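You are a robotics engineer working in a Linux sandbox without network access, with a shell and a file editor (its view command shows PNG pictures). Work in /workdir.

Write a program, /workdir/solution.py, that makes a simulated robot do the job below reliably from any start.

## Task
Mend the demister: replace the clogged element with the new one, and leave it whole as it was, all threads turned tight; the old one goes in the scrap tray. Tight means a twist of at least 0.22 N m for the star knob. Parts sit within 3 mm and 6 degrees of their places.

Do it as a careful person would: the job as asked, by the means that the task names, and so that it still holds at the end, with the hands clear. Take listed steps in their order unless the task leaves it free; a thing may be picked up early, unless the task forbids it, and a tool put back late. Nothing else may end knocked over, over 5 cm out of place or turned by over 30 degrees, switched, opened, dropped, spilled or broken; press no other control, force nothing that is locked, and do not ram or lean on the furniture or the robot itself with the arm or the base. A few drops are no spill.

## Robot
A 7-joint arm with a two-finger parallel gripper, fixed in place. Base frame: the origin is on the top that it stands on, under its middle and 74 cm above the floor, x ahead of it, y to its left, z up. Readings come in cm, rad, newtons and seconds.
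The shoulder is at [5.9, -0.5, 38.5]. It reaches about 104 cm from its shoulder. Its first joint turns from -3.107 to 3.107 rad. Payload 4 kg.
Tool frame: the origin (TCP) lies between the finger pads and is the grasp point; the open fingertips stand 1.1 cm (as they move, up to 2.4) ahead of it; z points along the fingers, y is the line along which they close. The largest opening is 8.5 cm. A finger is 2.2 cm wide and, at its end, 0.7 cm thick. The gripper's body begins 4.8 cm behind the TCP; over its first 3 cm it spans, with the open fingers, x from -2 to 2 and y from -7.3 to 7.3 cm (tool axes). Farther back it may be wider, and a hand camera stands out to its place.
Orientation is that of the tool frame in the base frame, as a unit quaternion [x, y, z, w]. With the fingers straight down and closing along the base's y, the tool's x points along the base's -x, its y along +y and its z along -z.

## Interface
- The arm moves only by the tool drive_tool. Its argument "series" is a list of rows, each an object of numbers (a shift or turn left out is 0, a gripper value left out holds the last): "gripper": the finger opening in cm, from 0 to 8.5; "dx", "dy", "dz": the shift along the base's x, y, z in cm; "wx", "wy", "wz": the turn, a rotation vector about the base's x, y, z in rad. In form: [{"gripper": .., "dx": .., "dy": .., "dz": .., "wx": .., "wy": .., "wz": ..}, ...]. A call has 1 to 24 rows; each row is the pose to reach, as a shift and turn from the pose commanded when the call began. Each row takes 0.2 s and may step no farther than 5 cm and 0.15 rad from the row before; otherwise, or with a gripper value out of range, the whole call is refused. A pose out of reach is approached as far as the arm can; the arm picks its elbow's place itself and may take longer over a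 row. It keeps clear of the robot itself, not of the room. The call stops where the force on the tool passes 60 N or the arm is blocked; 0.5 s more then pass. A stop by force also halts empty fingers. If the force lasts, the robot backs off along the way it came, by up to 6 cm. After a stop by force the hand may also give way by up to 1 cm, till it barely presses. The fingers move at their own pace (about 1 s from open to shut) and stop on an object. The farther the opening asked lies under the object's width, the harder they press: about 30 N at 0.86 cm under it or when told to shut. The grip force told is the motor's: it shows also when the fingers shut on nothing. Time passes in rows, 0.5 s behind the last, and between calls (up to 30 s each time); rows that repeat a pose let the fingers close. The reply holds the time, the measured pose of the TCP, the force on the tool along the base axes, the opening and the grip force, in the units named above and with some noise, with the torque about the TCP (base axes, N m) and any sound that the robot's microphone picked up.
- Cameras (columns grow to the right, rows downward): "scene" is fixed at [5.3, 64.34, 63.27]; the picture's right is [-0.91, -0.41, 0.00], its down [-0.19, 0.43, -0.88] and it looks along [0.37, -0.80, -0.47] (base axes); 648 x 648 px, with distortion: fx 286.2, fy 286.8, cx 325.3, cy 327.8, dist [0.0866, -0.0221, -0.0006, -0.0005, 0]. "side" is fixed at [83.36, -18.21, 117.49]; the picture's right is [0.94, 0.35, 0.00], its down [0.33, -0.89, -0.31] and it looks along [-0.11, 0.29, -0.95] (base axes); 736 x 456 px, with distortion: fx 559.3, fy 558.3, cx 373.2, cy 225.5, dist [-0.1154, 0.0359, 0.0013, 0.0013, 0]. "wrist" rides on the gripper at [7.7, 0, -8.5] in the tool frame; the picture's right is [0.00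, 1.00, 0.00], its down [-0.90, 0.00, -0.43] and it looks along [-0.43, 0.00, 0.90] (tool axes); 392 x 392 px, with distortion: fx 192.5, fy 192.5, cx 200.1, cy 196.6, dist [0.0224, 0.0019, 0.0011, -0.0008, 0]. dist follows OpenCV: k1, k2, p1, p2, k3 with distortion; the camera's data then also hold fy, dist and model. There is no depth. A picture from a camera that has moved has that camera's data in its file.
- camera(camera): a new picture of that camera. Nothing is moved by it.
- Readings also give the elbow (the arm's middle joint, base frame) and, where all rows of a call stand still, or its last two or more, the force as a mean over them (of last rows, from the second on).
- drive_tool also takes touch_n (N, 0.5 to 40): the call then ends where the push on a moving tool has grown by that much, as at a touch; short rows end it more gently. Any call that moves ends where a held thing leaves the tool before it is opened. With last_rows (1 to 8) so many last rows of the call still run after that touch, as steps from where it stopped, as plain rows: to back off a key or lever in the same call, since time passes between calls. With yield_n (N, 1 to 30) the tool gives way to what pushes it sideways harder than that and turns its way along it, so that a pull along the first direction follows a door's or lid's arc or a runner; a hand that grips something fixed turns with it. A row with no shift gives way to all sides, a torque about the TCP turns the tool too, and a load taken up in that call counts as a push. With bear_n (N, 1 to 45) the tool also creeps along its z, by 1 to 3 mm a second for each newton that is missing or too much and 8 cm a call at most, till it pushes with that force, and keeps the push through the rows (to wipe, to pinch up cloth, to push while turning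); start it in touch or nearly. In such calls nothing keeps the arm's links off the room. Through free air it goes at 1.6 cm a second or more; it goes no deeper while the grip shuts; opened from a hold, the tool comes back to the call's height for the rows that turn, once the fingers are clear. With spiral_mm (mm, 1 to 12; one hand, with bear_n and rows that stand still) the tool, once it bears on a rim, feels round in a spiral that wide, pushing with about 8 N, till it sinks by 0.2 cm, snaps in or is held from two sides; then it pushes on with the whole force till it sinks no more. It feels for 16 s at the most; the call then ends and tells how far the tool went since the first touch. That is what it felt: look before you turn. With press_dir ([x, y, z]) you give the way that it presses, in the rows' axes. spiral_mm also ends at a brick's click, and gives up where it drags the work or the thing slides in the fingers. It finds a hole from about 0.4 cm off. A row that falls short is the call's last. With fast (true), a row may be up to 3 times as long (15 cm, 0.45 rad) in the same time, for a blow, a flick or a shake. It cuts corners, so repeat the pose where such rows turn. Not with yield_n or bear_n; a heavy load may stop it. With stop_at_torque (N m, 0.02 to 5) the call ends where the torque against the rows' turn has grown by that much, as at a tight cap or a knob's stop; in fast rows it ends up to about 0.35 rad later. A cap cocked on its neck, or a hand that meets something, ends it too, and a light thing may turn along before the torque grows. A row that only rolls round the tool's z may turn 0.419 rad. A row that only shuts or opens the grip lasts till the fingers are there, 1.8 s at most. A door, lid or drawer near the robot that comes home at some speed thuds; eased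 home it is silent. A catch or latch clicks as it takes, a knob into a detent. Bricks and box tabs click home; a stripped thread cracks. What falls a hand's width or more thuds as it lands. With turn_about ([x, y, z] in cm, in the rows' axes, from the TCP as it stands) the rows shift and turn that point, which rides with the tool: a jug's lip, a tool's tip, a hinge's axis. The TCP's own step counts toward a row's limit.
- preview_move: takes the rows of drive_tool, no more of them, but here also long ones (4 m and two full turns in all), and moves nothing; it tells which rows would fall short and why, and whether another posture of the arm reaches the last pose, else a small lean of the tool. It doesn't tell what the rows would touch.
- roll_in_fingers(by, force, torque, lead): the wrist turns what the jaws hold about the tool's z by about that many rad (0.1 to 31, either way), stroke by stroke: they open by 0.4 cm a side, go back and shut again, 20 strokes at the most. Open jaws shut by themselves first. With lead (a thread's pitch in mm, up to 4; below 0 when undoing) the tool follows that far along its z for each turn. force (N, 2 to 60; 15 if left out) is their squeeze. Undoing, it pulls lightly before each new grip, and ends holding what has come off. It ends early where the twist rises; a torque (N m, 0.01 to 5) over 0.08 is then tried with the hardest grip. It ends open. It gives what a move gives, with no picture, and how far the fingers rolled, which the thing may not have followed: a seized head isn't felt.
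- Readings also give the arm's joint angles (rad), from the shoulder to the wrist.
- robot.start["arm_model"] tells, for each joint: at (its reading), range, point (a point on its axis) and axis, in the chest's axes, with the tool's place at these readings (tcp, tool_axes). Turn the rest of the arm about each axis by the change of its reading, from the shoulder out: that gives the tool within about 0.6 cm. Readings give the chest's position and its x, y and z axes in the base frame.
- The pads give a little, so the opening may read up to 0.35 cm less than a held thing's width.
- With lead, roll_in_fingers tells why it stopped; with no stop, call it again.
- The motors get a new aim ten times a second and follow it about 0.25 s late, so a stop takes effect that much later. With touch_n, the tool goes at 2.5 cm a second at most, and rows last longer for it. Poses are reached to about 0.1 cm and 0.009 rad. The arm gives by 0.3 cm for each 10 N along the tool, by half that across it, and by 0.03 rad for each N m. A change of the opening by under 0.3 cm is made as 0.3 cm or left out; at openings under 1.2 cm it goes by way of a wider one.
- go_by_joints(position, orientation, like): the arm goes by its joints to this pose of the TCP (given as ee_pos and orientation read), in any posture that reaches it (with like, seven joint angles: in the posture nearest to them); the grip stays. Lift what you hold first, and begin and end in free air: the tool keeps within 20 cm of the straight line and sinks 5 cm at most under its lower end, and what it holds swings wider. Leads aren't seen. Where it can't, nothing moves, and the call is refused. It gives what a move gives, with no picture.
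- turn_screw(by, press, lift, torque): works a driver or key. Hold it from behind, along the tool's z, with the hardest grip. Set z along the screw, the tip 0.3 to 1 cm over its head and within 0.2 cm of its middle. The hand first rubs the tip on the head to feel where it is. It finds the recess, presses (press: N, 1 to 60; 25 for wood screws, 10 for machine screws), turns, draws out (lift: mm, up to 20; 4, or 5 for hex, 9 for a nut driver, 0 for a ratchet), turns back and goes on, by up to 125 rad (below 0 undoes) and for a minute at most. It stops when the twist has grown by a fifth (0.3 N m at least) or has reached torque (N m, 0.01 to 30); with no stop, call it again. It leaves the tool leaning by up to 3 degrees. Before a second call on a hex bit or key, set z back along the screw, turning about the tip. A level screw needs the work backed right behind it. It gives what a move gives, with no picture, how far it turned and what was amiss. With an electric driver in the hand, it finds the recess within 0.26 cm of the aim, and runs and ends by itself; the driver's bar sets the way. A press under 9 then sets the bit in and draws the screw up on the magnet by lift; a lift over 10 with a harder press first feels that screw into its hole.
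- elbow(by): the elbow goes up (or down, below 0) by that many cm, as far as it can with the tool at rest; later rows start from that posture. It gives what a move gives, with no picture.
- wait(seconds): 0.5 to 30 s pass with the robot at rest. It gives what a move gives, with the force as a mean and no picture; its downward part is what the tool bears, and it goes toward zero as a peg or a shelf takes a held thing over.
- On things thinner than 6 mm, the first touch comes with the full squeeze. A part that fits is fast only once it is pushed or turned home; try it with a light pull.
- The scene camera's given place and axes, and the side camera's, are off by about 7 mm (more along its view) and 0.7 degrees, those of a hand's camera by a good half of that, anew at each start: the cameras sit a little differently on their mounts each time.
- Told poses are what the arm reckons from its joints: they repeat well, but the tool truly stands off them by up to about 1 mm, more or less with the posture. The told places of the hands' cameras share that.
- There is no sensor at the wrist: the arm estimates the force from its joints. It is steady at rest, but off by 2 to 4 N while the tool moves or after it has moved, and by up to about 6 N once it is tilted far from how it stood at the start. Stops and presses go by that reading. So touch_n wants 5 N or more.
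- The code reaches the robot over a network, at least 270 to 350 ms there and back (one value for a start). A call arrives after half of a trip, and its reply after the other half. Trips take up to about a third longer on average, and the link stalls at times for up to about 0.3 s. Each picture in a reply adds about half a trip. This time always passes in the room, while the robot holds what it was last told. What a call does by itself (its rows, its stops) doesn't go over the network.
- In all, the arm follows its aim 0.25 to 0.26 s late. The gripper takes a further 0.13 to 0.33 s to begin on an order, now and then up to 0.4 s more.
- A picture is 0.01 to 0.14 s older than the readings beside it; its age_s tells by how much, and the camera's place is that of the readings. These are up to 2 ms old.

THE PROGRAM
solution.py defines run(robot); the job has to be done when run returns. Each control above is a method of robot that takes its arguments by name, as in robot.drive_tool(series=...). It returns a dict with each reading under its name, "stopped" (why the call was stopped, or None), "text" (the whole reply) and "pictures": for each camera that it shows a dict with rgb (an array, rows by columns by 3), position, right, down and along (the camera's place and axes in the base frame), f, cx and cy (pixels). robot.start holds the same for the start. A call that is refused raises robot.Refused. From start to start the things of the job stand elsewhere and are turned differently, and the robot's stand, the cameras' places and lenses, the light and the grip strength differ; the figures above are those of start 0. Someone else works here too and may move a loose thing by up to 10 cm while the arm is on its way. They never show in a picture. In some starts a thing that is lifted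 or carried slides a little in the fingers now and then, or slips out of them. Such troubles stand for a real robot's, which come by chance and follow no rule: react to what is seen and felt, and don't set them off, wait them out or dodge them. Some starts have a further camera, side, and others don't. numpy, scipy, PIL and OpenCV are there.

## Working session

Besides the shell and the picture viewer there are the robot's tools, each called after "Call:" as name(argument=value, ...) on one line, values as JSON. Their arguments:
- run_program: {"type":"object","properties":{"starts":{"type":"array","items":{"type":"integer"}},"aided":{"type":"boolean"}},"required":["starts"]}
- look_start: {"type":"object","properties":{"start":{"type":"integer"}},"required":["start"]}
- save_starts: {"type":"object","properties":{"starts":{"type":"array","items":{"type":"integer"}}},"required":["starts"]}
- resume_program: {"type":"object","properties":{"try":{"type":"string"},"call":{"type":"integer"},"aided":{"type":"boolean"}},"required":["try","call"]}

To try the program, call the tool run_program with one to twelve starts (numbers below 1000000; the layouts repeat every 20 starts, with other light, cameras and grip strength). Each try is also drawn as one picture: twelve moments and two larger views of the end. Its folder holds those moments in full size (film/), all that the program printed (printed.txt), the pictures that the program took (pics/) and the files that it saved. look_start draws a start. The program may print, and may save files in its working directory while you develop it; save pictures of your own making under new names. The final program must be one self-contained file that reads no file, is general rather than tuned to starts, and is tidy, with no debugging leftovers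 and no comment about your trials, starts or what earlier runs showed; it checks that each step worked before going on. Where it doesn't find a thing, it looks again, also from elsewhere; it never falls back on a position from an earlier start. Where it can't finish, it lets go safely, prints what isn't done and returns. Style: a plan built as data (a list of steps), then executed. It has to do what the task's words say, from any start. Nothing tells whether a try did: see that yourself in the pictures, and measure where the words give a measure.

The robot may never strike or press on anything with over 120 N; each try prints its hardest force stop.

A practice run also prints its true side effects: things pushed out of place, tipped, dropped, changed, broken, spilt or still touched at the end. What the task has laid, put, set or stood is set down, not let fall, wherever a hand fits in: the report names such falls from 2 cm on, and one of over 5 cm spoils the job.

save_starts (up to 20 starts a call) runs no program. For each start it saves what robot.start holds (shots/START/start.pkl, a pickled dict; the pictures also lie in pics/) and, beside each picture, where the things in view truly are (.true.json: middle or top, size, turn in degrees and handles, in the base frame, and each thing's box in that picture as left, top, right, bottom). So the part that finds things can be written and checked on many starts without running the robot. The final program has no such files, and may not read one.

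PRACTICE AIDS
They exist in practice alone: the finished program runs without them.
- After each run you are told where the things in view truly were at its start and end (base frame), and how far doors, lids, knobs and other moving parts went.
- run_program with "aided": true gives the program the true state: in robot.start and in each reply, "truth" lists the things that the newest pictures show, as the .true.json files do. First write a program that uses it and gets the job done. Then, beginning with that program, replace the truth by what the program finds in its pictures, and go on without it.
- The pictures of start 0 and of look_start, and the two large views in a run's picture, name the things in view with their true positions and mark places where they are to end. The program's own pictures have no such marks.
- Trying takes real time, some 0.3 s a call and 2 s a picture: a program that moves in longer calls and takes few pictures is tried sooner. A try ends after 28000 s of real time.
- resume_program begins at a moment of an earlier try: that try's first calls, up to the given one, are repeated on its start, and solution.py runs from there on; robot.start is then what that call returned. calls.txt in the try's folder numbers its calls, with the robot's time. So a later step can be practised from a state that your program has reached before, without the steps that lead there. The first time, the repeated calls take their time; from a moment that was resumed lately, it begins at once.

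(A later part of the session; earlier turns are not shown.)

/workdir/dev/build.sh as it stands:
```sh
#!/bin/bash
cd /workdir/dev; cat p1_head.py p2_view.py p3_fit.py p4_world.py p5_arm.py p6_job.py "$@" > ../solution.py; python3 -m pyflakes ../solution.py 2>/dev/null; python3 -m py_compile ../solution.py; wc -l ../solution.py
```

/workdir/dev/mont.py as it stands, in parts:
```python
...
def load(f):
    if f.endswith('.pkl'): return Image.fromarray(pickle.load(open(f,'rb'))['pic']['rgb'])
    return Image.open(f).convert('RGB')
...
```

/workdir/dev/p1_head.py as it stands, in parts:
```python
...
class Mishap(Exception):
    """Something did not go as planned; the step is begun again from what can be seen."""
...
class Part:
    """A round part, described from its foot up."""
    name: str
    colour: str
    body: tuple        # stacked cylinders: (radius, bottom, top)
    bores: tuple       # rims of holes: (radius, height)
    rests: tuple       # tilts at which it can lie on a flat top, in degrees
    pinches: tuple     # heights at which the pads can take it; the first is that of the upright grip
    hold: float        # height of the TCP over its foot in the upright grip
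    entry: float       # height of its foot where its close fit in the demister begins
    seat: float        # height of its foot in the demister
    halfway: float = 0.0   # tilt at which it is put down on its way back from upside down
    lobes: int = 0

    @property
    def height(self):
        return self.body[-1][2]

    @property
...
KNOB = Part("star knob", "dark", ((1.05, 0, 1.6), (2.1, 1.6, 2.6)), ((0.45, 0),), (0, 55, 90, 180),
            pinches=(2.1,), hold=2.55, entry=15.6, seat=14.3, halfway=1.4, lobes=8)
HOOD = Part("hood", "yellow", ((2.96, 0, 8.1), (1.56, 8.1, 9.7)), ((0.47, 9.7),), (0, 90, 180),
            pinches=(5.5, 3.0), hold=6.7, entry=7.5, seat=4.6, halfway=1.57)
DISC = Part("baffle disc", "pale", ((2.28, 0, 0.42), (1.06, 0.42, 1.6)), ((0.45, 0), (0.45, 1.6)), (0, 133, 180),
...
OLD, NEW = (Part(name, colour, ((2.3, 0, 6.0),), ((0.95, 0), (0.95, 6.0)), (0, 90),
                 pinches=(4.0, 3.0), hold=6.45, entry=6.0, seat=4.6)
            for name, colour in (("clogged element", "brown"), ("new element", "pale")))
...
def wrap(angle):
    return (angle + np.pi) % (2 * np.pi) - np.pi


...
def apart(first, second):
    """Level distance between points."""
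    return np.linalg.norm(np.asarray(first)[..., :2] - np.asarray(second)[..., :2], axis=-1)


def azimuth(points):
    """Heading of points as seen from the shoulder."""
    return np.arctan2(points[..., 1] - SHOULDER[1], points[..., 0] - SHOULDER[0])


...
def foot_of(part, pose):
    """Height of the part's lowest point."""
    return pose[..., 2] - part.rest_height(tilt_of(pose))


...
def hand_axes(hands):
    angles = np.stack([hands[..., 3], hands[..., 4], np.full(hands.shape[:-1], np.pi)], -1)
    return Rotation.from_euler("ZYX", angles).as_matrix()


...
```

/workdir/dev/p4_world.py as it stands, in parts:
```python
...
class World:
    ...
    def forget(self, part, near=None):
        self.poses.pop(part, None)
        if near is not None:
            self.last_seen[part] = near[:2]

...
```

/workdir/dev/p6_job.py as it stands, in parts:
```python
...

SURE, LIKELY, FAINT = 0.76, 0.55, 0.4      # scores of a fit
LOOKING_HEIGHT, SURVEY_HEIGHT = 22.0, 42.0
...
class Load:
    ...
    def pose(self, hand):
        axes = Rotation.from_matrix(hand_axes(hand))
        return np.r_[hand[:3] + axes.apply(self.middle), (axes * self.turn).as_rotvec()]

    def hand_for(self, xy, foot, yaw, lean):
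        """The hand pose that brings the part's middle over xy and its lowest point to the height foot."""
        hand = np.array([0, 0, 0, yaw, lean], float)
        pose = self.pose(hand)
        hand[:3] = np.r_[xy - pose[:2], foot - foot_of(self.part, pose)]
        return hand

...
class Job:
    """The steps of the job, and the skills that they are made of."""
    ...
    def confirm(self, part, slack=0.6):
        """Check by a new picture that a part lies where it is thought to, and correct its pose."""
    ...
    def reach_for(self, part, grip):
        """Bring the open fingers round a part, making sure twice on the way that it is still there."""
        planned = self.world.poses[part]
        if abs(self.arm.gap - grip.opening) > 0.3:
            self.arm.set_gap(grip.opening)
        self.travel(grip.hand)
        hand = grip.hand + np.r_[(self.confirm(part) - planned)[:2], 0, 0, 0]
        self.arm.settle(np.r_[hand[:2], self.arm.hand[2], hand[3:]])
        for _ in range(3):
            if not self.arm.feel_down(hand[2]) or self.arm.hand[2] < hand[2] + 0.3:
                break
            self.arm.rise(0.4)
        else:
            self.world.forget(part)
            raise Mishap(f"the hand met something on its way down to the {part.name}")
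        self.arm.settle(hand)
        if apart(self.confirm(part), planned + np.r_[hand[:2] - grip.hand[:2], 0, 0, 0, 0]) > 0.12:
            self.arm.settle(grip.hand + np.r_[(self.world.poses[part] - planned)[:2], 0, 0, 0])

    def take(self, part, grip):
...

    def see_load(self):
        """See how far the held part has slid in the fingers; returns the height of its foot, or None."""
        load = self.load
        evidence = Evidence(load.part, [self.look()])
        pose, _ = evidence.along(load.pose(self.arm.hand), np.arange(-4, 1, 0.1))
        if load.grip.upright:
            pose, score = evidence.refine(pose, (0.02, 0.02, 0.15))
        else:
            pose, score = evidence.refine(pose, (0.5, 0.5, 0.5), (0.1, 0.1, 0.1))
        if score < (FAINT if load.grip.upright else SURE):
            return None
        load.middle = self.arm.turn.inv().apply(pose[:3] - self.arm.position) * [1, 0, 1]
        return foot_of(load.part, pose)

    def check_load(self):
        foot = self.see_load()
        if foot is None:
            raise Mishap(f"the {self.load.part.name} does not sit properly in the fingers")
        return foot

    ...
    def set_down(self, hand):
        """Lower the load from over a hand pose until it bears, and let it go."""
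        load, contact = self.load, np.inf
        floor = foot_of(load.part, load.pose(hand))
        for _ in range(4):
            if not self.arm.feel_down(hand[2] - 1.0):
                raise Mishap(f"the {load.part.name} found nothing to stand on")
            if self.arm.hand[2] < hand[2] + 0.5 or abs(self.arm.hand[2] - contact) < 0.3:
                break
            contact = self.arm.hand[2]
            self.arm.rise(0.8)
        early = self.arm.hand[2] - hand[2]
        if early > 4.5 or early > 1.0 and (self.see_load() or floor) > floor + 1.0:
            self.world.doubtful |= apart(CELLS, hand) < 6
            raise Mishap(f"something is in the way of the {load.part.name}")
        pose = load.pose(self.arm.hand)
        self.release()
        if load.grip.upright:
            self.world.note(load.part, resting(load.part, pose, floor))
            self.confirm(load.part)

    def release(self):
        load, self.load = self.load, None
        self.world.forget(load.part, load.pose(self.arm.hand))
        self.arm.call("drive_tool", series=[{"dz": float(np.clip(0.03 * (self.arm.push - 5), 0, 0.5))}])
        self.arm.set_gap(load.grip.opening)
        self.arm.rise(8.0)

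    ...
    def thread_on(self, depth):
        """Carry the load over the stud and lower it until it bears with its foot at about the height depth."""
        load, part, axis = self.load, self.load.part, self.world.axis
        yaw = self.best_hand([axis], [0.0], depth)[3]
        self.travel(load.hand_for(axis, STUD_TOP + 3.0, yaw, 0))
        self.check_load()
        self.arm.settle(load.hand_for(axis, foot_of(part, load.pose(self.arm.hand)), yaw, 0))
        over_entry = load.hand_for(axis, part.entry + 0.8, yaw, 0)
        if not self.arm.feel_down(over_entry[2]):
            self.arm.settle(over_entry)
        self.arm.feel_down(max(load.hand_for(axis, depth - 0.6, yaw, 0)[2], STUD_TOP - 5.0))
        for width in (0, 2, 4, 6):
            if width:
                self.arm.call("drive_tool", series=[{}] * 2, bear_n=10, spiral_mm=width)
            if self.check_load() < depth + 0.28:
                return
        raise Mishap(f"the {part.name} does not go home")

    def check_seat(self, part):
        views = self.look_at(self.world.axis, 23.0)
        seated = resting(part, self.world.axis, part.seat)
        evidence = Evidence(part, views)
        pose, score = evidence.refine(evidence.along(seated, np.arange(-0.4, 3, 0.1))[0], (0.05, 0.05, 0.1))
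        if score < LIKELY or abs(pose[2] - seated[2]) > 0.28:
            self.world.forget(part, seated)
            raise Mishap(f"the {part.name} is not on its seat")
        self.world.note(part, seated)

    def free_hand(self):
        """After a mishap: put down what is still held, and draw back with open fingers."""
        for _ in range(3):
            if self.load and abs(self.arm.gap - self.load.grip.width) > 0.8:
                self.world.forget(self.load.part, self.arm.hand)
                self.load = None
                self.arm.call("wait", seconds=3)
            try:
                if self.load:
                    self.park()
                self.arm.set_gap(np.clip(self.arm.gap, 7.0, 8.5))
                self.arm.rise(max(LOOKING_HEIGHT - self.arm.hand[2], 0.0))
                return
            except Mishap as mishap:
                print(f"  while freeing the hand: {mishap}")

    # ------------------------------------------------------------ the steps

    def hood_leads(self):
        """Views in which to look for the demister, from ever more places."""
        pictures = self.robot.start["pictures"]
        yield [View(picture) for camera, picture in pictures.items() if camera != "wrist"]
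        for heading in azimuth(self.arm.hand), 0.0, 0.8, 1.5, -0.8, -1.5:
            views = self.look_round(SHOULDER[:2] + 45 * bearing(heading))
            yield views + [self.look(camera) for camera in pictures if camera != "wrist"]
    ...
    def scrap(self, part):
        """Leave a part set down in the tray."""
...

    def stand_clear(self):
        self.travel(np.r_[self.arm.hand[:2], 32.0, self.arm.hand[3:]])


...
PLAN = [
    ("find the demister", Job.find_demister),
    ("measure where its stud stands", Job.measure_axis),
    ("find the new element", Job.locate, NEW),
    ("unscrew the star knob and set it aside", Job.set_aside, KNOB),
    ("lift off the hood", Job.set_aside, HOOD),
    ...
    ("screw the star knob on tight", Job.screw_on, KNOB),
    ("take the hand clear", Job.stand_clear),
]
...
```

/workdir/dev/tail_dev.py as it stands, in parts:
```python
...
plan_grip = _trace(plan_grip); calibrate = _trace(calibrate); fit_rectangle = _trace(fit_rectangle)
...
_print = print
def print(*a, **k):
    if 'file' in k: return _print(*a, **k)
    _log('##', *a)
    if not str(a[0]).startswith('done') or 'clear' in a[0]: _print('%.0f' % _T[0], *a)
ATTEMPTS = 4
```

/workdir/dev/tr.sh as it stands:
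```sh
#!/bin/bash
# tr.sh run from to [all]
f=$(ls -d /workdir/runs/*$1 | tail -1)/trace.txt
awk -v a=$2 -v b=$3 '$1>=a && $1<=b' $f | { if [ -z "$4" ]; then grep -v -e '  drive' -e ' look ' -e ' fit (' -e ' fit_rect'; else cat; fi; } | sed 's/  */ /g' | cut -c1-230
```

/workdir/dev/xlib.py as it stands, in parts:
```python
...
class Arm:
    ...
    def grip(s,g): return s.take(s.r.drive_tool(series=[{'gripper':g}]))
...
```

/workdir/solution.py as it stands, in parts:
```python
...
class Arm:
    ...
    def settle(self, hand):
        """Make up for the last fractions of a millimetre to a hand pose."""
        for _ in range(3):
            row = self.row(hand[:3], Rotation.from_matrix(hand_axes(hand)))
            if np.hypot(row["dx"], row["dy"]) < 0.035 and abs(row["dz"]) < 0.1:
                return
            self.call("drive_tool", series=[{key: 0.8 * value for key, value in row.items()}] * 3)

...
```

View /tmp/m.png

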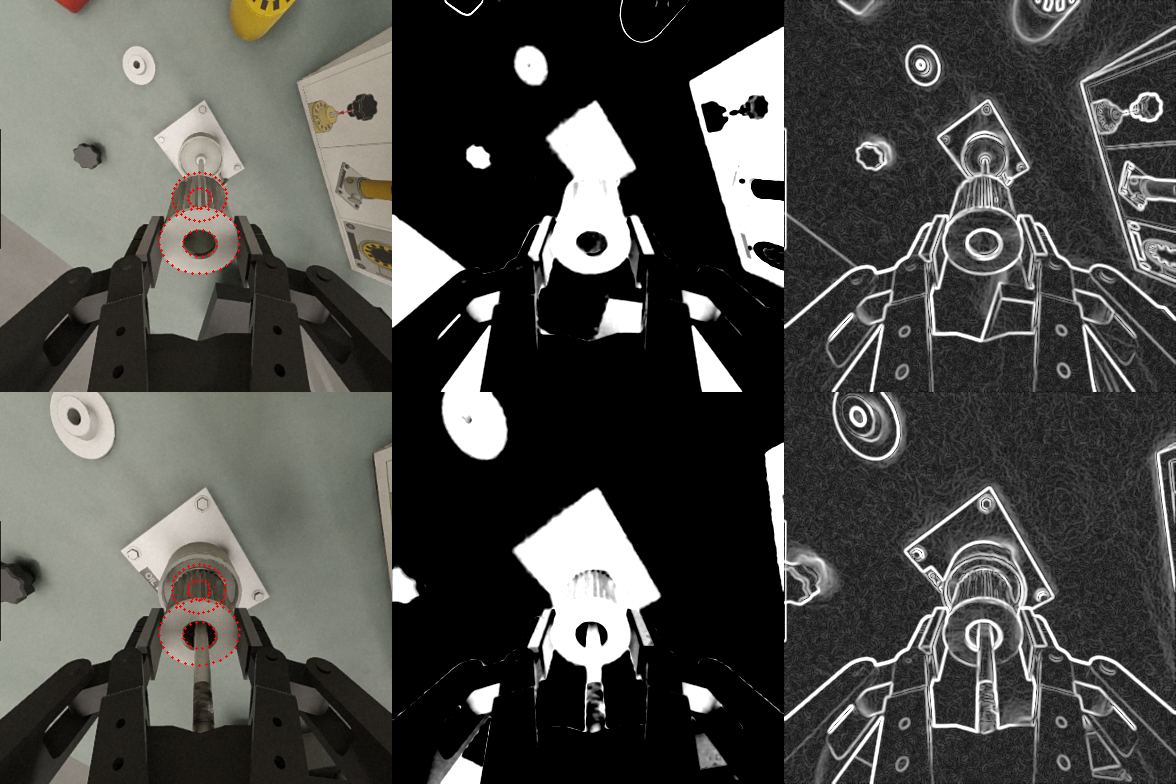

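```bash
cd /workdir/dev; ./tr.sh 010_start24 449 494 all | cut -c1-170; grep "## text" ../runs/010_start24/trace.txt | grep -v rolled | sed 's/joint angles.*chest axes: [^a-z]*//' | cut -c1-700;  ./tr.sh 010_start24 639 1101 | cut -c1-170 | grep -v "## text"
```

```text
 449.8 drive 22 [60.05 24.14 25.05 -0.48 -0. ] q [ 0.13 -0.1 1.19 -0.84] F [2.7, 2.4, -0.8] Tz 0.02 gap 4.61 
 449.8 look 33
 449.8 fit ([60.08 24.16 21.52] t0 0.79)
 449.8 see_load -> 18.51 [0.1s]
 451.9 drive 3 [60.13 24.15 25.01 -0.48 -0. ] q [ 0.13 -0.1 1.19 -0.84] F [3.0, 2.5, -1.3] Tz 0.04 gap 4.61 
 453.4 drive 3 [60.15 24.1 25.08 -0.47 0. ] q [ 0.12 -0.1 1.19 -0.82] F [2.9, 2.1, -0.7] Tz -0.01 gap 4.61 
 454.9 drive 3 [60.15 24.1 25.05 -0.48 0. ] q [ 0.12 -0.1 1.19 -0.83] F [2.8, 2.1, -1.1] Tz 0.02 gap 4.61 
 460.3 drive 23 {'touch_n': 6.0} [60.06 24.04 17.06 -0.48 0. ] q [ 0.12 -0.11 1. -0.82] F [3.2, 2.6, 1.0] Tz 0.09 gap 4.61 
 463.4 drive 11 {'touch_n': 6.0} [60.04 24.06 13.3 -0.48 0. ] q [ 0.11 -0.12 0.93 -0.81] F [2.8, 3.3, -0.1] Tz 0.14 gap 4.61 
 464.9 drive 3 [60.15 24.1 13.35 -0.48 -0.01] q [ 0.12 -0.11 0.92 -0.82] F [2.4, 2.8, -1.0] Tz 0.12 gap 4.61 
 466.4 drive 3 [60.11 24.13 13.35 -0.48 -0. ] q [ 0.12 -0.12 0.94 -0.82] F [3.2, 2.5, -1.8] Tz 0.09 gap 4.61 
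 468.6 drive 8 {'touch_n': 6.0} [60.05 23.98 11.75 -0.48 0. ] q [ 0.12 -0.12 0.91 -0.82] F [3.4, 2.1, 0.8] Tz 0.02 gap 4.61 stopped in row 6: the force on the tool change
 468.6 look 34
 468.6 fit ([60.01 23.95 8.22] t0 0.41)
 468.6 see_load -> 5.21 [0.1s]
 486.9 drive 2 {'bear_n': 10, 'spiral_mm': 2} [59.75 23.85 11.21 -0.48 -0.01] q [ 0.11 -0.12 0.84 -0.8 ] F [6.9, 4.6, 6.5] Tz 0.05 gap 4.61 ['the tool went since the firs
 486.9 ## text "t: 486.9\nee_pos: [59.75, 23.85, 11.21]\norientation: [0.972, -0.236, 0.008, -0.008]\nwrist_force: [6.9, 4.6, 6.5]\nmean force: [4.72, 2.24, 7.4]\nwrist_t
 486.9 look 35
 486.9 fit ([59.76 23.84 7.6 ] t1 0.37)
 486.9 see_load -> None [0.1s]
 486.9 !! thread_on 4.60 -> the new element does not sit properly in the fingers
 486.9 ## fit the new element: the new element does not sit properly in the fingers
 486.9 best_hand [..] [..] 0.00 -> [45.02 24. 6.54 -0.05 0. ] [0.0s]
 493.2 drive 24 [44.36 23.67 8.72 -0.05 0.01] q [ 0.01 0. 0.52 -0.61] F [1.0, 0.5, -1.1] Tz 0.13 gap 4.61 
 493.2 ## while freeing the hand: the arm did not get where it was sent (out of reach)
 493.2 best_hand [..] [..] 0.00 -> [45.02 24. 6.54 -0.05 0. ] [0.0s]
 486.9 ## text "t: 486.9\nee_pos: [59.75, 23.85, 11.21]\norientation: [0.972, -0.236, 0.008, -0.008]\nwrist_force: [6.9, 4.6, 6.5]\nmean force: [4.72, 2.24, 7.4]\nwrist_torque: [-0.58, -0.14, 0.05]\nfinger_gap: 4.61\ngrasp_force: 24.8\n
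 701.6 ## text "t: 701.6\nee_pos: [59.99, 23.9, 13.36]\norientation: [0.979, 0.206, 0.002, -0.004]\nwrist_force: [0.6, 8.1, 6.5]\nmean force: [-0.42, 4.75, 6.35]\nwrist_torque: [-0.58, 0.45, 0.01]\nfinger_gap: 2.09\ngrasp_force: 24.4\n
 760.4 ## text "t: 760.4\nee_pos: [60.1, 23.98, 11.33]\norientation: [0.977, 0.212, -0.001, -0.001]\nwrist_force: [1.9, 1.4, 1.5]\nmean force: [2.74, 1.48, 3.43]\nwrist_torque: [-0.32, 0.24, -0.08]\nfinger_gap: 5.95\ngrasp_force: 24.7\nnstopped in row 2: it sank and bears again, or is held from two sides; the commanded pose is now the measured one"
 811.5 ## text "t: 811.5\nee_pos: [60.01, 23.99, 17.56]\norientation: [0.979, 0.206, 0.003, -0.001]\nwrist_force: [2.2, 4.1, 2.0]\nmean force: [1.95, 2.56, 7.98]\nwrist_torque: [-0.76, 0.36, 0.09]\nfinger_gap: 4.13\ngrasp_force: 24.3\nnstopped in row 2: it sank and bears again, or is held from two sides; the commanded pose is now the measured one"
 639.0 see_load -> 4.57 [0.1s]
 639.0 thread_on 4.60 -> None [0.2s]
 649.3 check_seat new element -> None [0.2s]
 649.3 ## done: fit the new element
 649.3 locate baffle disc -> [48.98 38.8 0.8 ] t0 [0.0s]
 649.3 locate baffle disc -> [48.98 38.8 0.8 ] t0 [0.0s]
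 649.3 plan_grip baffle disc [48.98 38.8 0.8 ] t0 -> Grip([48.98 38.8 2.85 0.73 0. ] tw0.00 w2.1 fl0.00 True) [0.3s]
 654.6 confirm baffle disc -> [48.95 38.82 0.8 ] t0 [0.2s]
 664.1 confirm baffle disc -> [48.98 38.91 0.8 ] t0 [0.1s]
 666.7 take baffle disc Grip([48.98 38.8 2.85 0.73 0. ] tw0.00 w2.1 fl0.00 True) -> None [0.3s]
 666.7 ## offset [ 0.23 -0.11]
 666.7 best_hand ([60.2 23.79]) (0.00) 10.60 -> [60.11 23.75 13.48 0.41 0. ] [0.0s]
 672.4 see_load -> 18.59 [0.1s]
 678.8 see_load -> 15.51 [0.1s]
 701.6 see_load -> 10.70 [0.1s]
 701.6 thread_on 10.60 -> None [0.3s]
 712.3 check_seat baffle disc -> None [0.2s]
 712.3 ## done: refit the baffle disc
 712.3 locate hood -> [45.91 10.9 4.85] t0 [0.0s]
 712.3 locate hood -> [45.91 10.9 4.85] t0 [0.0s]
 712.3 plan_grip hood [45.91 10.9 4.85] t0 -> Grip([45.91 10.9 6.7 0.27 0. ] tw0.00 w5.9 fl0.00 True) [0.6s]
 718.7 confirm hood -> [45.94 10.91 4.85] t0 [0.2s]
 733.1 confirm hood -> [45.98 10.91 4.85] t0 [0.2s]
 736.0 take hood Grip([45.91 10.9 6.7 0.27 0. ] tw0.00 w5.9 fl0.00 True) -> None [0.4s]
 736.0 ## offset [-0.25 -0.03]
 736.0 best_hand ([59.72 23.87]) (0.00) 4.60 -> [59.75 23.88 11.4 0.42 0. ] [0.0s]
 740.9 see_load -> 18.60 [0.1s]
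 755.5 see_load -> 7.82 [0.1s]
 760.4 see_load -> 4.57 [0.1s]
 760.4 thread_on 4.60 -> None [0.3s]
 770.7 check_seat hood -> None [0.2s]
 770.7 ## done: refit the hood
 770.7 locate star knob -> [60.07 8.02 1.3 ] t0 [0.0s]
 770.7 locate star knob -> [60.07 8.02 1.3 ] t0 [0.0s]
 770.7 plan_grip star knob [60.07 8.02 1.3 ] t0 -> Grip([60.07 8.02 2.55 0.15 0. ] tw0.00 w4.2 fl0.00 True) [0.2s]
 776.1 confirm star knob -> [60.06 8. 1.3 ] t0 [0.2s]
 786.0 confirm star knob -> [60.08 7.99 1.3 ] t0 [0.2s]
 788.8 take star knob Grip([60.07 8.02 2.55 0.15 0. ] tw0.00 w4.2 fl0.00 True) -> None [0.4s]
 788.8 ## offset [-0.23 0.1 ]
 788.8 best_hand ([59.74 24. ]) (0.00) 15.05 -> [59.74 24. 17.53 0.42 0. ] [0.0s]
 794.4 see_load -> 18.57 [0.1s]
 805.3 see_load -> 15.60 [0.1s]
 811.5 see_load -> 15.00 [0.1s]
 811.5 thread_on 15.05 -> None [0.3s]
 878.4 roll_ 0 {'by': 31.0, 'lead': 1.25, 'force': 20, 'torque': 0.4} [60. 23.93 17.36 -2.9 -0.01] q [ 0.72 -0.62 1.14 -2.92] F [1.2, 2.8, 0.1] Tz 0.11 gap 6.07 
 942.3 roll_ 0 {'by': 31.0, 'lead': 1.25, 'force': 20, 'torque': 0.4} [59.96 23.93 17.14 -2.9 -0.01] q [ 0.7 -0.62 1.13 -2.91] F [2.3, 2.8, 0.8] Tz 0.06 gap 6.07 
1001.9 roll_ 0 {'by': 31.0, 'lead': 1.25, 'force': 20, 'torque': 0.4} [60.02 24.01 17. -2.3 -0.01] q [ 0.56 -0.5 1.09 -2.39] F [2.3, 0.9, -1.2] Tz -0.07 gap 6.07 the twis
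1016.1 check_seat star knob -> None [0.2s]
1016.1 ## done: screw the star knob on tight
1016.1 ## repeat test
1040.7 plan_grip star knob [59.97 23.9 15.6 ] t0 -> Grip([59.97 23.9 16.85 0.42 0. ] tw0.00 w4.2 fl0.00 True) [0.0s]
1044.2 confirm star knob -> [60.02 23.93 15.6 ] t0 [0.1s]
1052.9 confirm star knob -> [60.02 23.97 15.6 ] t0 [0.1s]
1056.0 ## torque test
1098.8 ## done: probe
1100.5 ## done: take the hand clear
```

```bash
cd /workdir/dev; sed -n '/repeat test/,$p' ../runs/010_start24/trace.txt | sed 's/  */ /g; s/q \[[^]]*\]//' | cut -c1-130
```

```text
1016.1 ## repeat test
1018.4 drive 3 [63.34 17.32 22.95 0.3 0. ]  F [2.0, 3.0, -1.8] Tz 0.04 gap 8.47 
1019.9 drive 3 [62.36 17.37 22.99 0.3 0. ]  F [2.4, 1.4, -1.9] Tz -0.04 gap 8.47 
1021.3 drive 3 [63.38 17.31 22.96 0.3 0. ]  F [0.3, 1.0, -0.5] Tz -0.08 gap 8.47 
1022.8 drive 3 [62.36 17.37 22.95 0.3 0. ]  F [2.0, 2.2, -1.5] Tz 0.01 gap 8.47 
1024.4 drive 3 [63.42 17.31 22.92 0.3 0. ]  F [0.7, 1.9, -0.4] Tz 0.04 gap 8.47 
1025.8 drive 3 [62.39 17.4 22.98 0.3 0. ]  F [3.6, 1.8, -1.5] Tz -0.01 gap 8.47 
1027.3 drive 3 [63.33 17.35 22.95 0.3 0. ]  F [0.9, 2.0, -0.1] Tz 0.03 gap 8.47 
1028.8 drive 3 [62.4 17.38 22.98 0.3 0. ]  F [1.7, 1.5, -0.2] Tz 0.04 gap 8.47 
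1030.3 drive 3 [63.32 17.32 22.93 0.3 0. ]  F [-0.2, 2.2, 1.5] Tz 0.0 gap 8.47 
1031.8 drive 3 [62.39 17.4 22.99 0.3 0. ]  F [1.9, 2.8, 0.7] Tz 0.01 gap 8.47 
1033.3 drive 3 [63.38 17.32 22.95 0.3 0. ]  F [-0.9, 1.9, 1.8] Tz 0.04 gap 8.47 
1034.8 drive 3 [62.41 17.38 22.93 0.3 0. ]  F [1.8, 0.1, 0.0] Tz 0.01 gap 8.47 
1036.3 drive 3 [63.32 17.34 22.93 0.3 0. ]  F [-1.7, 0.7, -0.7] Tz 0.02 gap 8.47 
1037.7 drive 3 [62.38 17.39 22.95 0.3 0. ]  F [1.1, 0.9, -1.1] Tz -0.1 gap 8.47 
1039.2 drive 3 [63.38 17.36 22.92 0.3 0. ]  F [0.8, 2.9, -1.2] Tz -0.03 gap 8.47 
1040.7 drive 3 [62.4 17.39 22.94 0.3 0. ]  F [2.9, 2.5, -1.2] Tz -0.07 gap 8.47 
1040.7 plan_grip star knob [59.97 23.9 15.6 ] t0 -> Grip([59.97 23.9 16.85 0.42 0. ] tw0.00 w4.2 fl0.00 True) [0.0s]
1042.3 drive 1 [62.39 17.39 22.92 0.3 0. ]  F [2.8, 2.5, -1.3] Tz -0.07 gap 6.79 
1044.2 drive 5 [59.96 23.83 21.11 0.41 0. ]  F [3.7, 1.6, 0.9] Tz 0.02 gap 6.79 
1044.2 look 74
1044.2 fit ([60.02 23.93 15.6 ] t0 0.83)
1044.2 fit ([60.02 23.93 15.6 ] t0 0.83)
1044.2 confirm star knob -> [60.02 23.93 15.6 ] t0 [0.1s]
1046.5 drive 3 [59.98 23.94 21.09 0.41 0. ]  F [3.4, 1.1, 0.4] Tz -0.02 gap 6.79 
1048.0 drive 3 [60.08 23.95 21.09 0.42 0. ]  F [3.2, 1.1, 0.3] Tz -0.01 gap 6.79 
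1049.4 drive 3 [59.98 23.94 21.11 0.41 0. ]  F [3.2, 1.5, 0.4] Tz -0.02 gap 6.79 
1052.9 drive 13 {'touch_n': 6.0} [60.02 23.92 16.84 0.41 0. ]  F [3.3, 1.5, 1.8] Tz 0.1 gap 6.79 
1052.9 look 75
1052.9 fit ([60.02 23.97 15.6 ] t0 0.85)
1052.9 fit ([60.02 23.97 15.6 ] t0 0.85)
1052.9 confirm star knob -> [60.02 23.97 15.6 ] t0 [0.1s]
1056.0 drive 1 [60.01 23.96 16.89 0.41 0. ]  F [2.9, 2.1, 1.9] Tz 0.45 gap 4.13 
1056.0 ## torque test
1057.6 drive 3 [60. 23.96 16.88 0.43 0. ]  F [3.1, 1.6, 1.5] Tz -0.3 gap 4.13 
1059.0 drive 3 [60. 23.96 16.88 0.45 -0. ]  F [3.2, 2.1, 1.7] Tz -0.37 gap 4.13 
1060.5 drive 3 [60. 23.96 16.88 0.47 0. ]  F [3.2, 1.8, 1.4] Tz -0.44 gap 4.08 
1062.0 drive 3 [59.99 23.96 16.87 0.49 0. ]  F [2.7, 2.7, 1.5] Tz -0.29 gap 4.08 
1063.6 drive 3 [59.99 23.96 16.86 0.51 -0. ]  F [3.1, 2.0, 1.7] Tz -0.54 gap 4.13 
1065.1 drive 3 [59.99 23.96 16.86 0.53 -0. ]  F [3.2, 1.6, 1.2] Tz -0.54 gap 4.13 
1066.5 drive 3 [59.99 23.96 16.85 0.55 -0. ]  F [2.4, 1.9, 1.4] Tz 0.05 gap 4.13 
1068.0 drive 3 [59.98 23.96 16.85 0.57 -0. ]  F [2.0, 1.1, 1.3] Tz 0.19 gap 4.13 
1069.5 drive 3 [59.98 23.96 16.84 0.59 -0. ]  F [3.5, 0.5, 1.4] Tz -0.36 gap 4.13 
1071.0 drive 3 [59.98 23.96 16.84 0.61 -0. ]  F [3.5, 1.5, 0.7] Tz -0.44 gap 4.13 
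1072.5 drive 3 [59.98 23.96 16.83 0.63 0. ]  F [2.2, 1.9, 0.8] Tz -0.01 gap 4.13 
1074.0 drive 3 [59.98 23.96 16.82 0.66 0. ]  F [3.8, 0.9, 1.3] Tz 0.11 gap 4.13 
1075.5 drive 3 [59.97 23.96 16.82 0.67 0. ]  F [3.2, 2.4, 0.8] Tz -0.11 gap 4.13 
1077.0 drive 3 [59.97 23.96 16.81 0.69 -0. ]  F [4.2, 2.2, 1.5] Tz -0.26 gap 4.13 
1078.6 drive 3 [59.97 23.96 16.8 0.71 -0. ]  F [3.7, 1.9, 1.8] Tz 0.36 gap 4.13 
1080.8 drive 3 [59.97 23.96 16.81 0.73 -0. ]  F [3.3, 2.6, 1.2] Tz 0.18 gap 4.13 
1082.3 drive 3 [59.97 23.96 16.82 0.76 -0. ]  F [2.6, 2.9, 1.6] Tz -0.02 gap 4.13 
1083.8 drive 3 [59.97 23.96 16.83 0.78 -0. ]  F [3.0, 2.8, 2.1] Tz -0.16 gap 4.13 
1085.2 drive 3 [59.97 23.96 16.85 0.79 -0. ]  F [4.0, 1.9, 2.2] Tz 0.01 gap 4.13 
1086.7 drive 3 [59.97 23.96 16.86 0.81 -0. ]  F [2.2, 2.2, 2.0] Tz 0.06 gap 4.13 
1088.2 drive 3 [59.97 23.96 16.86 0.83 -0. ]  F [2.6, 1.8, 1.1] Tz -0.1 gap 4.13 
1089.6 drive 3 [59.97 23.96 16.86 0.86 -0. ]  F [1.9, 2.2, 1.9] Tz -0.13 gap 4.13 
1091.1 drive 3 [59.97 23.96 16.86 0.88 -0. ]  F [1.7, 2.8, 1.8] Tz -0.11 gap 4.13 
1092.6 drive 3 [59.97 23.96 16.87 0.89 -0. ]  F [0.8, 2.6, 2.1] Tz -0.12 gap 4.13 
1094.1 drive 3 [59.97 23.96 16.87 0.92 -0. ]  F [1.5, 2.5, 1.7] Tz -0.11 gap 4.13 
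1096.5 drive 1 [60.02 23.88 16.82 0.92 -0. ]  F [2.6, 2.5, 1.3] Tz -0.08 gap 8.47 
1098.8 drive 7 [59.97 23.89 24.85 0.92 -0. ]  F [3.3, 2.1, 1.5] Tz -0.08 gap 8.47 
1098.8 ## done: probe
1100.5 drive 4 [59.98 23.93 32.03 0.92 -0. ]  F [2.5, 1.8, -0.8] Tz -0.07 gap 8.47 
1100.5 ## done: take the hand clear
```

```bash
cd /workdir/dev; grep "## text" ../runs/010_start24/trace.txt | grep -v rolled | sed 's/.*chest axes: [^a-z]*n//' | cut -c1-500; grep "## text" ../runs/010_start24/trace.txt | grep rolled | tail -1| sed 's/.*chest axes: [^a-z]*n//'; for r in 009_start0 010_start21 010_start24; do echo $r; grep -B1 -E "check_seat|see_load|check_load" ../runs/$r/trace.txt | grep -v -e '^--' | sed 's/  */ /g' | paste - - | cut -c1-120; done
```

```text
 486.9 ## text "t: 486.9\nee_pos: [59.75, 23.85, 11.21]\norientation: [0.972, -0.236, 0.008, -0.008]\nwrist_force: [6.9, 4.6, 6.5]\nmean force: [4.72, 2.24, 7.4]\nwrist_torque: [-0.58, -0.14, 0.05]\nfinger_gap: 4.61\ngrasp_force: 24.8\njoint angles: [0.471, 0.955, 0.11, 1.333, -0.124, 0.836, -0.803]\nelbow: [36.9, 15.1, 62.69]\njoints allow a turn about the tool's z of: [2.793, -4.538]\nthe tool went since the first touch: [-0.34, -0.16, 0.02]\nchest position: [-0.0, 0.0, 38.47]\nchest axes: [[1
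 701.6 ## text "t: 701.6\nee_pos: [59.99, 23.9, 13.36]\norientation: [0.979, 0.206, 0.002, -0.004]\nwrist_force: [0.6, 8.1, 6.5]\nmean force: [-0.42, 4.75, 6.35]\nwrist_torque: [-0.58, 0.45, 0.01]\nfinger_gap: 2.09\ngrasp_force: 24.4\njoint angles: [0.365, 0.942, -0.091, 1.281, 0.086, 0.916, -0.054]\nelbow: [38.0, 11.6, 63.28]\njoints allow a turn about the tool's z of: [3.665, -3.665]\nthe tool went since the first touch: [-0.02, -0.01, -0.06]\nchest position: [-0.01, 0.0, 38.47]\nchest axes: [
stopped in row 2: it sank and bears again, or is held from two sides; the commanded pose is now the measured one"
stopped in row 2: it sank and bears again, or is held from two sides; the commanded pose is now the measured one"
fingers rolled: 9.111\nstrokes: 5\nstopped: the twist at the wrist rose to the torque asked for'
009_start0
 530.2 fit ([60.01 19.08 21.49] t0 0.79)	 530.2 check_load -> 18.48 [0.1s]
 542.0 fit ([60. 19.01 7.58] t0 0.42)	 542.0 check_load -> 4.57 [0.1s]
 551.8 fit ([60.04 19. 7.59] t0 0.62)	 551.8 check_seat new element -> None [0.1s]
 574.3 fit ([59.93 18.94 19.35] t0 0.71)	 574.3 check_load -> 18.54 [0.1s]
 587.9 fit ([60. 19.1 11.4] t0 0.45)	 587.9 check_load -> 10.59 [0.1s]
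 597.9 fit ([60.13 19.03 11.43] t0 0.71)	 597.9 check_seat baffle disc -> None [0.1s]
 627.0 fit ([59.93 19.07 23.4 ] t0 0.91)	 627.0 check_load -> 18.53 [0.1s]
 646.0 fit ([60.04 19.05 12.53] t0 0.89)	 646.0 check_load -> 7.66 [0.1s]
 648.1 fit ([60.03 19.05 12.51] t0 0.89)	 648.1 check_load -> 7.64 [0.1s]
 650.1 fit ([60.02 19.05 12.52] t0 0.89)	 650.1 check_load -> 7.64 [0.1s]
 652.1 fit ([59.97 19.04 12.47] t0 0.89)	 652.1 check_load -> 7.60 [0.1s]
 654.1 fit ([59.98 19.04 12.48] t0 0.88)	 654.1 check_load -> 7.61 [0.1s]
 691.4 fit ([60.02 18.98 23.38] t1 0.96)	 691.4 check_load -> 18.50 [0.1s]
 708.5 fit ([60.02 18.95 10.64] t0 0.88)	 708.5 check_load -> 5.78 [0.1s]
 711.4 fit ([60.01 18.92 9.43] t0 0.90)	 711.4 check_load -> 4.58 [0.1s]
 722.3 fit ([60.07 19.05 9.47] t0 0.92)	 722.3 check_seat hood -> None [0.2s]
 747.2 fit ([60.03 19.04 19.92] t1 0.89)	 747.2 check_load -> 18.61 [0.1s]
 752.5 fit ([60.03 19.08 16.33] t1 0.86)	 752.5 check_load -> 15.02 [0.1s]
 953.0 fit ([60.03 19.01 15.53] t0 0.79)	 953.0 check_seat star knob -> None [0.2s]
010_start21
 442.8 fit ([34.81 29.33 21.59] t0 0.86)	 442.8 see_load -> 18.58 [0.1s]
 454.4 fit ([34.75 29.19 7.54] t0 0.33)	 454.4 see_load -> None [0.1s]
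 500.1 fit ([34.41 28.91 21.52] t0 0.84)	 500.1 see_load -> 18.50 [0.1s]
 514.9 fit ([34.65 28.97 7.52] t0 0.31)	 514.9 see_load -> None [0.1s]
 555.0 fit ([34.59 29.35 21.46] t0 0.83)	 555.0 see_load -> 18.45 [0.1s]
 566.4 fit ([34.55 29.19 8.22] t0 0.33)	 566.4 see_load -> None [0.1s]
010_start24
 449.8 fit ([60.08 24.16 21.52] t0 0.79)	 449.8 see_load -> 18.51 [0.1s]
 468.6 fit ([60.01 23.95 8.22] t0 0.41)	 468.6 see_load -> 5.21 [0.1s]
 486.9 fit ([59.76 23.84 7.6 ] t1 0.37)	 486.9 see_load -> None [0.1s]
 529.2 fit ([60.17 24. 21.51] t0 0.75)	 529.2 see_load -> 18.51 [0.1s]
 541.1 fit ([60.15 23.96 7.61] t0 0.38)	 541.1 see_load -> None [0.1s]
 573.9 fit ([60.24 23.99 21.65] t1 0.72)	 573.9 see_load -> 18.62 [0.1s]
 587.3 fit ([60.21 23.93 7.6 ] t0 0.31)	 587.3 see_load -> None [0.1s]
 624.2 fit ([59.77 23.74 21.62] t0 0.77)	 624.2 see_load -> 18.60 [0.1s]
 639.0 fit ([59.96 23.84 7.59] t1 0.43)	 639.0 see_load -> 4.57 [0.1s]
 649.3 fit ([59.93 23.84 7.66] t0 0.60)	 649.3 check_seat new element -> None [0.2s]
 672.4 fit ([60.25 23.76 19.41] t0 0.71)	 672.4 see_load -> 18.59 [0.1s]
 678.8 fit ([60.14 23.81 16.33] t0 0.75)	 678.8 see_load -> 15.51 [0.1s]
 701.6 fit ([60.05 23.95 11.52] t0 0.44)	 701.6 see_load -> 10.70 [0.1s]
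 712.3 fit ([59.99 23.84 11.55] t0 0.64)	 712.3 check_seat baffle disc -> None [0.2s]
 740.9 fit ([59.64 23.85 23.46] t0 0.79)	 740.9 see_load -> 18.60 [0.1s]
 755.5 fit ([59.69 23.9 12.7 ] t1 0.81)	 755.5 see_load -> 7.82 [0.1s]
 760.4 fit ([60.05 23.95 9.42] t0 0.85)	 760.4 see_load -> 4.57 [0.1s]
 770.7 fit ([60.01 23.89 9.47] t0 0.87)	 770.7 check_seat hood -> None [0.2s]
 794.4 fit ([59.74 23.92 19.87] t0 0.89)	 794.4 see_load -> 18.57 [0.1s]
 805.3 fit ([59.7 24.1 16.9] t0 0.89)	 805.3 see_load -> 15.60 [0.1s]
 811.5 fit ([60.01 23.96 16.31] t0 0.84)	 811.5 see_load -> 15.00 [0.1s]
1016.1 fit ([59.98 23.9 15.54] t0 0.79)	1016.1 check_seat star knob -> None [0.2s]
```

```bash
cd /workdir/dev; cat > p5_arm.py <<'EOF'


# ---------------------------------------------------------------- the arm

class Arm:
    """The robot's controls, in terms of hand poses. A stop is a pair: the TCP's position and its turn."""

    def __init__(self, robot):
        self.robot = robot
        self.read(robot.start)

    def read(self, reply):
        self.position, self.turn = np.array(reply["ee_pos"], float), Rotation.from_quat(reply["orientation"])
        self.aim = self.position, self.turn        # the stop last commanded, from which rows count
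        self.gap, self.push = reply["finger_gap"], reply["wrist_force"][2]
        yaw, lean, _ = self.turn.as_euler("ZYX")
        wound = azimuth(self.position) + reply["joint angles"][6]
        self.hand = np.r_[self.position, wound + wrap(yaw - wound), lean]

    def call(self, control, **arguments):
        """Work a control of the robot; returns why it stopped, or an empty text."""
        try:
            reply = getattr(self.robot, control)(**arguments)
        except self.robot.Refused as refusal:
            raise Mishap(f"the robot refused a move: {refusal}") from None
        self.read(reply)
        stopped = reply["stopped"] or ""
        if "left the tool" in stopped:
            raise Mishap("it slipped out of the fingers")
        return stopped

    def short_of(self, stop):
        """How far the tool is from a stop, a tenth of a rad counting as 1 cm."""
        return max(np.linalg.norm(stop[0] - self.position), 10 * (stop[1] * self.turn.inv()).magnitude())

    def drive(self, stops, **options):
        shifts = [np.r_[position - self.aim[0], (turn * self.aim[1].inv()).as_rotvec()] for position, turn in stops]
        rows = [dict(zip(("dx", "dy", "dz", "wx", "wy", "wz"), shift.tolist())) for shift in shifts]
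        stopped = self.call("drive_tool", series=rows, **options)
        if not stopped and self.short_of(stops[-1]) < 0.17:
            self.aim = stops[-1]
        return stopped

    def follow(self, hands, pace=1.0):
        """Pass through hand poses at pace cm a row, and come to rest at the last."""
        hands = np.reshape(hands, (-1, 5))
        positions = np.r_[[self.aim[0]], hands[:, :3]]
        turns = Rotation.from_matrix(np.r_[[self.aim[1].as_matrix()], hand_axes(hands)])
        spans = np.maximum(np.linalg.norm(np.diff(positions, axis=0), axis=1) / pace,
                           (turns[1:] * turns[:-1].inv()).magnitude() / 0.11)
        times = np.r_[0, np.cumsum(spans + 1e-6)]
        ticks = np.linspace(0, times[-1], int(times[-1]) + 2)[1:]
        stops = list(zip(np.array([np.interp(ticks, times, values) for values in positions.T]).T,
                         Slerp(times, turns)(ticks)))
        for first in range(0, len(stops), 22):
            stretch = stops[first:first + 22]
            stopped = self.drive(stretch + stretch[-1:] * 2)
            if not stopped and 0.17 < self.short_of(stretch[-1]) < 1.4:
                stopped = self.drive(stretch[-1:] * 3)
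            if stopped or self.short_of(stretch[-1]) > 0.6:
                raise Mishap(f"the arm did not get where it was sent ({stopped or 'out of reach'})")

    def rise(self, by):
        self.follow(self.hand + [0, 0, by, 0, 0], 2.0)

    def feel_down(self, z):
        """Go straight down to the height z; returns whether a touch ended it."""
        for _ in range(6):
            position, turn = self.aim
            drop = min(position[2] - z, 8.0)
            if drop < 0.05:
                break
            steps = np.linspace(0, drop, int(drop / 0.35) + 2)[1:]
            if self.drive([(position - [0, 0, step], turn) for step in steps], touch_n=6.0):
                return True
        return False

    def feel_round(self, width):
        """Bear on what is under the load and seek its hole in a spiral of that width, in mm."""
        self.call("drive_tool", series=[{}] * 2, bear_n=10, spiral_mm=width)
        position, turn = self.aim
        self.drive([(position + [0, 0, np.clip(0.03 * (self.push - 3), 0, 0.4)], turn)] * 2)

    def set_gap(self, gap):
        aim = self.aim
        self.call("drive_tool", series=[{"gripper": float(gap)}])
        self.aim = aim
EOF
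python3 - <<'EOF'
s=open('p6_job.py').read()
def rep(a,b):
    global s
    assert s.count(a)==1,(a,s.count(a))
    s=s.replace(a,b)
rep("SURE, LIKELY, FAINT = 0.76, 0.55, 0.4      # scores of a fit","SURE, LIKELY, FAINT, TRACE = 0.76, 0.55, 0.4, 0.2      # scores of a fit")
rep("""        self.arm.settle(np.r_[hand[:2], self.arm.hand[2], hand[3:]])
""","""        self.arm.follow(np.r_[hand[:2], self.arm.hand[2], hand[3:]])
""")
rep("""        self.arm.settle(hand)
        if apart(self.confirm(part), planned + np.r_[hand[:2] - grip.hand[:2], 0, 0, 0, 0]) > 0.12:
            self.arm.settle(grip.hand + np.r_[(self.world.poses[part] - planned)[:2], 0, 0, 0])
""","""        closer = grip.hand + np.r_[(self.confirm(part) - planned)[:2], 0, 0, 0]
        if apart(closer, hand) > 0.12:
            self.arm.follow(closer)
""")
rep('''    def see_load(self):
        """See how far the held part has slid in the fingers; returns the height of its foot, or None."""''','''    def see_load(self, least):
        """See how far the held part has slid in the fingers; returns the height of its foot, or None."""''')
rep("        if score < (FAINT if load.grip.upright else SURE):\n","        if score < least:\n")
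rep("""    def check_load(self):
        foot = self.see_load()
""","""    def check_load(self, least):
        foot = self.see_load(least)
""")
rep("(self.see_load() or floor)","(self.see_load(SURE) or floor)")
rep("""        self.arm.call("drive_tool", series=[{"dz": float(np.clip(0.03 * (self.arm.push - 5), 0, 0.5))}])
""","")
rep("""        self.check_load()
        self.arm.settle(load.hand_for(axis, foot_of(part, load.pose(self.arm.hand)), yaw, 0))
        over_entry = load.hand_for(axis, part.entry + 0.8, yaw, 0)
        if not self.arm.feel_down(over_entry[2]):
            self.arm.settle(over_entry)
""","""        self.arm.follow(load.hand_for(axis, self.check_load(FAINT), yaw, 0))
""")
rep("""                self.arm.call("drive_tool", series=[{}] * 2, bear_n=10, spiral_mm=width)
            if self.check_load() < depth + 0.28:""","""                self.arm.feel_round(width)
            if self.check_load(TRACE) < depth + 0.28:""")
rep("        if score < LIKELY or abs(pose[2] - seated[2]) > 0.28:","        if score < FAINT or abs(pose[2] - seated[2]) > 0.28:")
old=s[s.index("    def free_hand(self):"):s.index("    # ------------------------------------------------------------ the steps")]
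rep(old,'''    def put_down_here(self):
        self.arm.feel_down(0.0)
        self.release()

    def free_hand(self):
        """After a mishap: put down what is still held, and draw back with open fingers."""
        for put_down in (self.park, self.park, self.park, self.put_down_here):
            try:
                if self.load and abs(self.arm.gap - self.load.grip.width) > 0.8:
                    self.world.forget(self.load.part, self.arm.hand)
                    self.load = None
                    self.arm.call("wait", seconds=3)
                if self.load:
                    put_down()
                self.arm.set_gap(np.clip(self.arm.gap, 7.0, 8.5))
                self.arm.rise(max(LOOKING_HEIGHT - self.arm.hand[2], 0.0))
                return
            except Mishap as mishap:
                print(f"  while freeing the hand: {mishap}")

''')
rep('''    def stand_clear(self):''','''    def check_tray(self, part):
        self.world.forget(part)
        self.scrap(part)

    def stand_clear(self):''')
rep('''    ("take the hand clear", Job.stand_clear),''','''    ("see that the clogged element is still in the tray", Job.check_tray, OLD),
    ("take the hand clear", Job.stand_clear),''')
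open('p6_job.py','w').write(s)
s=open('p1_head.py').read()
rep("    entry: float       # height of its foot where its close fit in the demister begins\n","")
s=s.replace(" entry=15.6,","").replace(" entry=7.5,","").replace(" entry=6.0,","")
open('p1_head.py','w').write(s)
EOF
sed -i 's/^ATTEMPTS = 4/ATTEMPTS = 6/' tail_dev.py
cat > tail_x2.py <<'EOF'
# experiment: how much more the knob turns at higher torques
def _probe(job):
    a = job.arm
    job.reach_for(KNOB, plan_grip(job.world, KNOB, job.world.poses[KNOB]))
    for tq in (0.4, 0.4, 0.25, 0.7, 1.0, 1.5, 2.5):
        s = a.call("roll_in_fingers", by=3.0, lead=1.25, force=20, torque=tq)
        _print(tq, s, a.last['text'].split('chest axes')[1].split('\n')[1:])
    a.set_gap(8.5); a.rise(8)
PLAN.insert(-1, ('probe', _probe))
EOF
./build.sh tail_dev.py tail_x2.py; rm -rf ../runs/00[2-5]_*
```

```text
1439 ../solution.py
```

Call:
run_program(starts=[41,29])

```text
start 41: the program ran to its end; ended at 912 s after 187 calls; force stops 0; side effects: none; picture: runs/011_start41/film.png
truly, at the start (base frame, cm): element middle [17.1, 42.4, 3.0], turned 43.0 degrees; filter hood middle [34.6, 29.0, 9.5], turned -135.0 degrees; star knob middle [34.6, 29.0, 15.7], turned -135.0 degrees; scrap tray top [58.0, 49.5, 0.4], turned -135.0 degrees
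truly, at the end (base frame, cm): element middle [34.6, 29.0, 7.6], turned 14.0 degrees; filter hood middle [34.6, 29.0, 9.5], turned -135.0 degrees; star knob middle [34.6, 29.0, 15.7], turned 49.0 degrees; clogged element middle [57.1, 49.0, 3.4], turned -137.0 degrees; scrap tray top [58.0, 49.5, 0.4], turned -135.0 degrees; leaflet middle [37.7, -3.7, 13.3], turned -140.0 degrees; scrap tray middle [58.0, 49.5, 2.0], turned -135.0 degrees
0.4 the twist at the wrist rose to the torque asked for ['fingers rolled: 0.122', 'strokes: 2', 'stopped: the twist at the wrist rose to the torque asked for']
0.4 the twist at the wrist rose to the torque asked for ['fingers rolled: 0.017', 'strokes: 2', 'stopped: the twist at the wrist rose to the torque asked for']
0.25 the twist at the wrist rose to the torque asked for ['fingers rolled: 0.0', 'strokes: 2', 'stopped: the twist at the wrist rose to the torque asked for']
0.7  ['fingers rolled: 3.002', 'strokes: 3']
1.0  ['fingers rolled: 3.002', 'strokes: 4']
1.5 it turns too hard, or the strokes slip, at about 1.03 N m ['fingers rolled: 1.693', 'strokes: 4', 'stopped: it turns too hard, or the strokes slip, at about 1.03 N m']
2.5 it turns too hard, or the strokes slip, at about 1.05 N m ['fingers rolled: 1.745', 'strokes: 4', 'stopped: it turns too hard, or the strokes slip, at about 1.05 N m']
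912 done: take the hand clear

start 29: the program ran to its end; ended at 1014 s after 229 calls; force stops 0; side effects: none; picture: runs/011_start29/film.png
truly, at the start (base frame, cm): element middle [64.6, 29.7, 3.0], turned 144.0 degrees; filter hood middle [40.0, 29.0, 9.5], turned 0.0 degrees; star knob middle [40.0, 29.0, 15.7], turned 0.0 degrees; scrap tray top [9.0, 31.0, 0.4], turned 0.0 degrees; safety goggles middle [4.0, 66.0, 3.7], turned 12.0 degrees; scrap tray middle [9.0, 31.0, 2.0], turned 0.0 degrees; kitchen roll middle [-17.0, 66.0, 11.5], turned 0.0 degrees
truly, at the end (base frame, cm): element middle [40.0, 29.1, 7.6], turned 168.0 degrees; filter hood middle [40.0, 29.0, 9.5], turned -17.0 degrees; star knob middle [40.0, 29.0, 15.7], turned -136.0 degrees; clogged element middle [9.1, 31.0, 3.4], turned 44.0 degrees; scrap tray top [9.0, 31.0, 0.4], turned 0.0 degrees; leaflet middle [53.1, 48.2, 13.3], turned -2.0 degrees; scrap tray middle [9.0, 31.0, 2.0], turned 0.0 degrees
440 fit the new element: it slipped out of the fingers
480 fit the new element: the new element is not where it was
0.4 the twist at the wrist rose to the torque asked for ['fingers rolled: 0.017', 'strokes: 2', 'stopped: the twist at the wrist rose to the torque asked for']
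0.4 the twist at the wrist rose to the torque asked for ['fingers rolled: 0.0', 'strokes: 2', 'stopped: the twist at the wrist rose to the torque asked for']
0.25 the twist at the wrist rose to the torque asked for ['fingers rolled: 0.0', 'strokes: 2', 'stopped: the twist at the wrist rose to the torque asked for']
0.7  ['fingers rolled: 3.002', 'strokes: 3']
1.0  ['fingers rolled: 3.002', 'strokes: 3']
1.5  ['fingers rolled: 3.002', 'strokes: 3']
2.5  ['fingers rolled: 3.002', 'strokes: 3']
1014 done: take the hand clear
```

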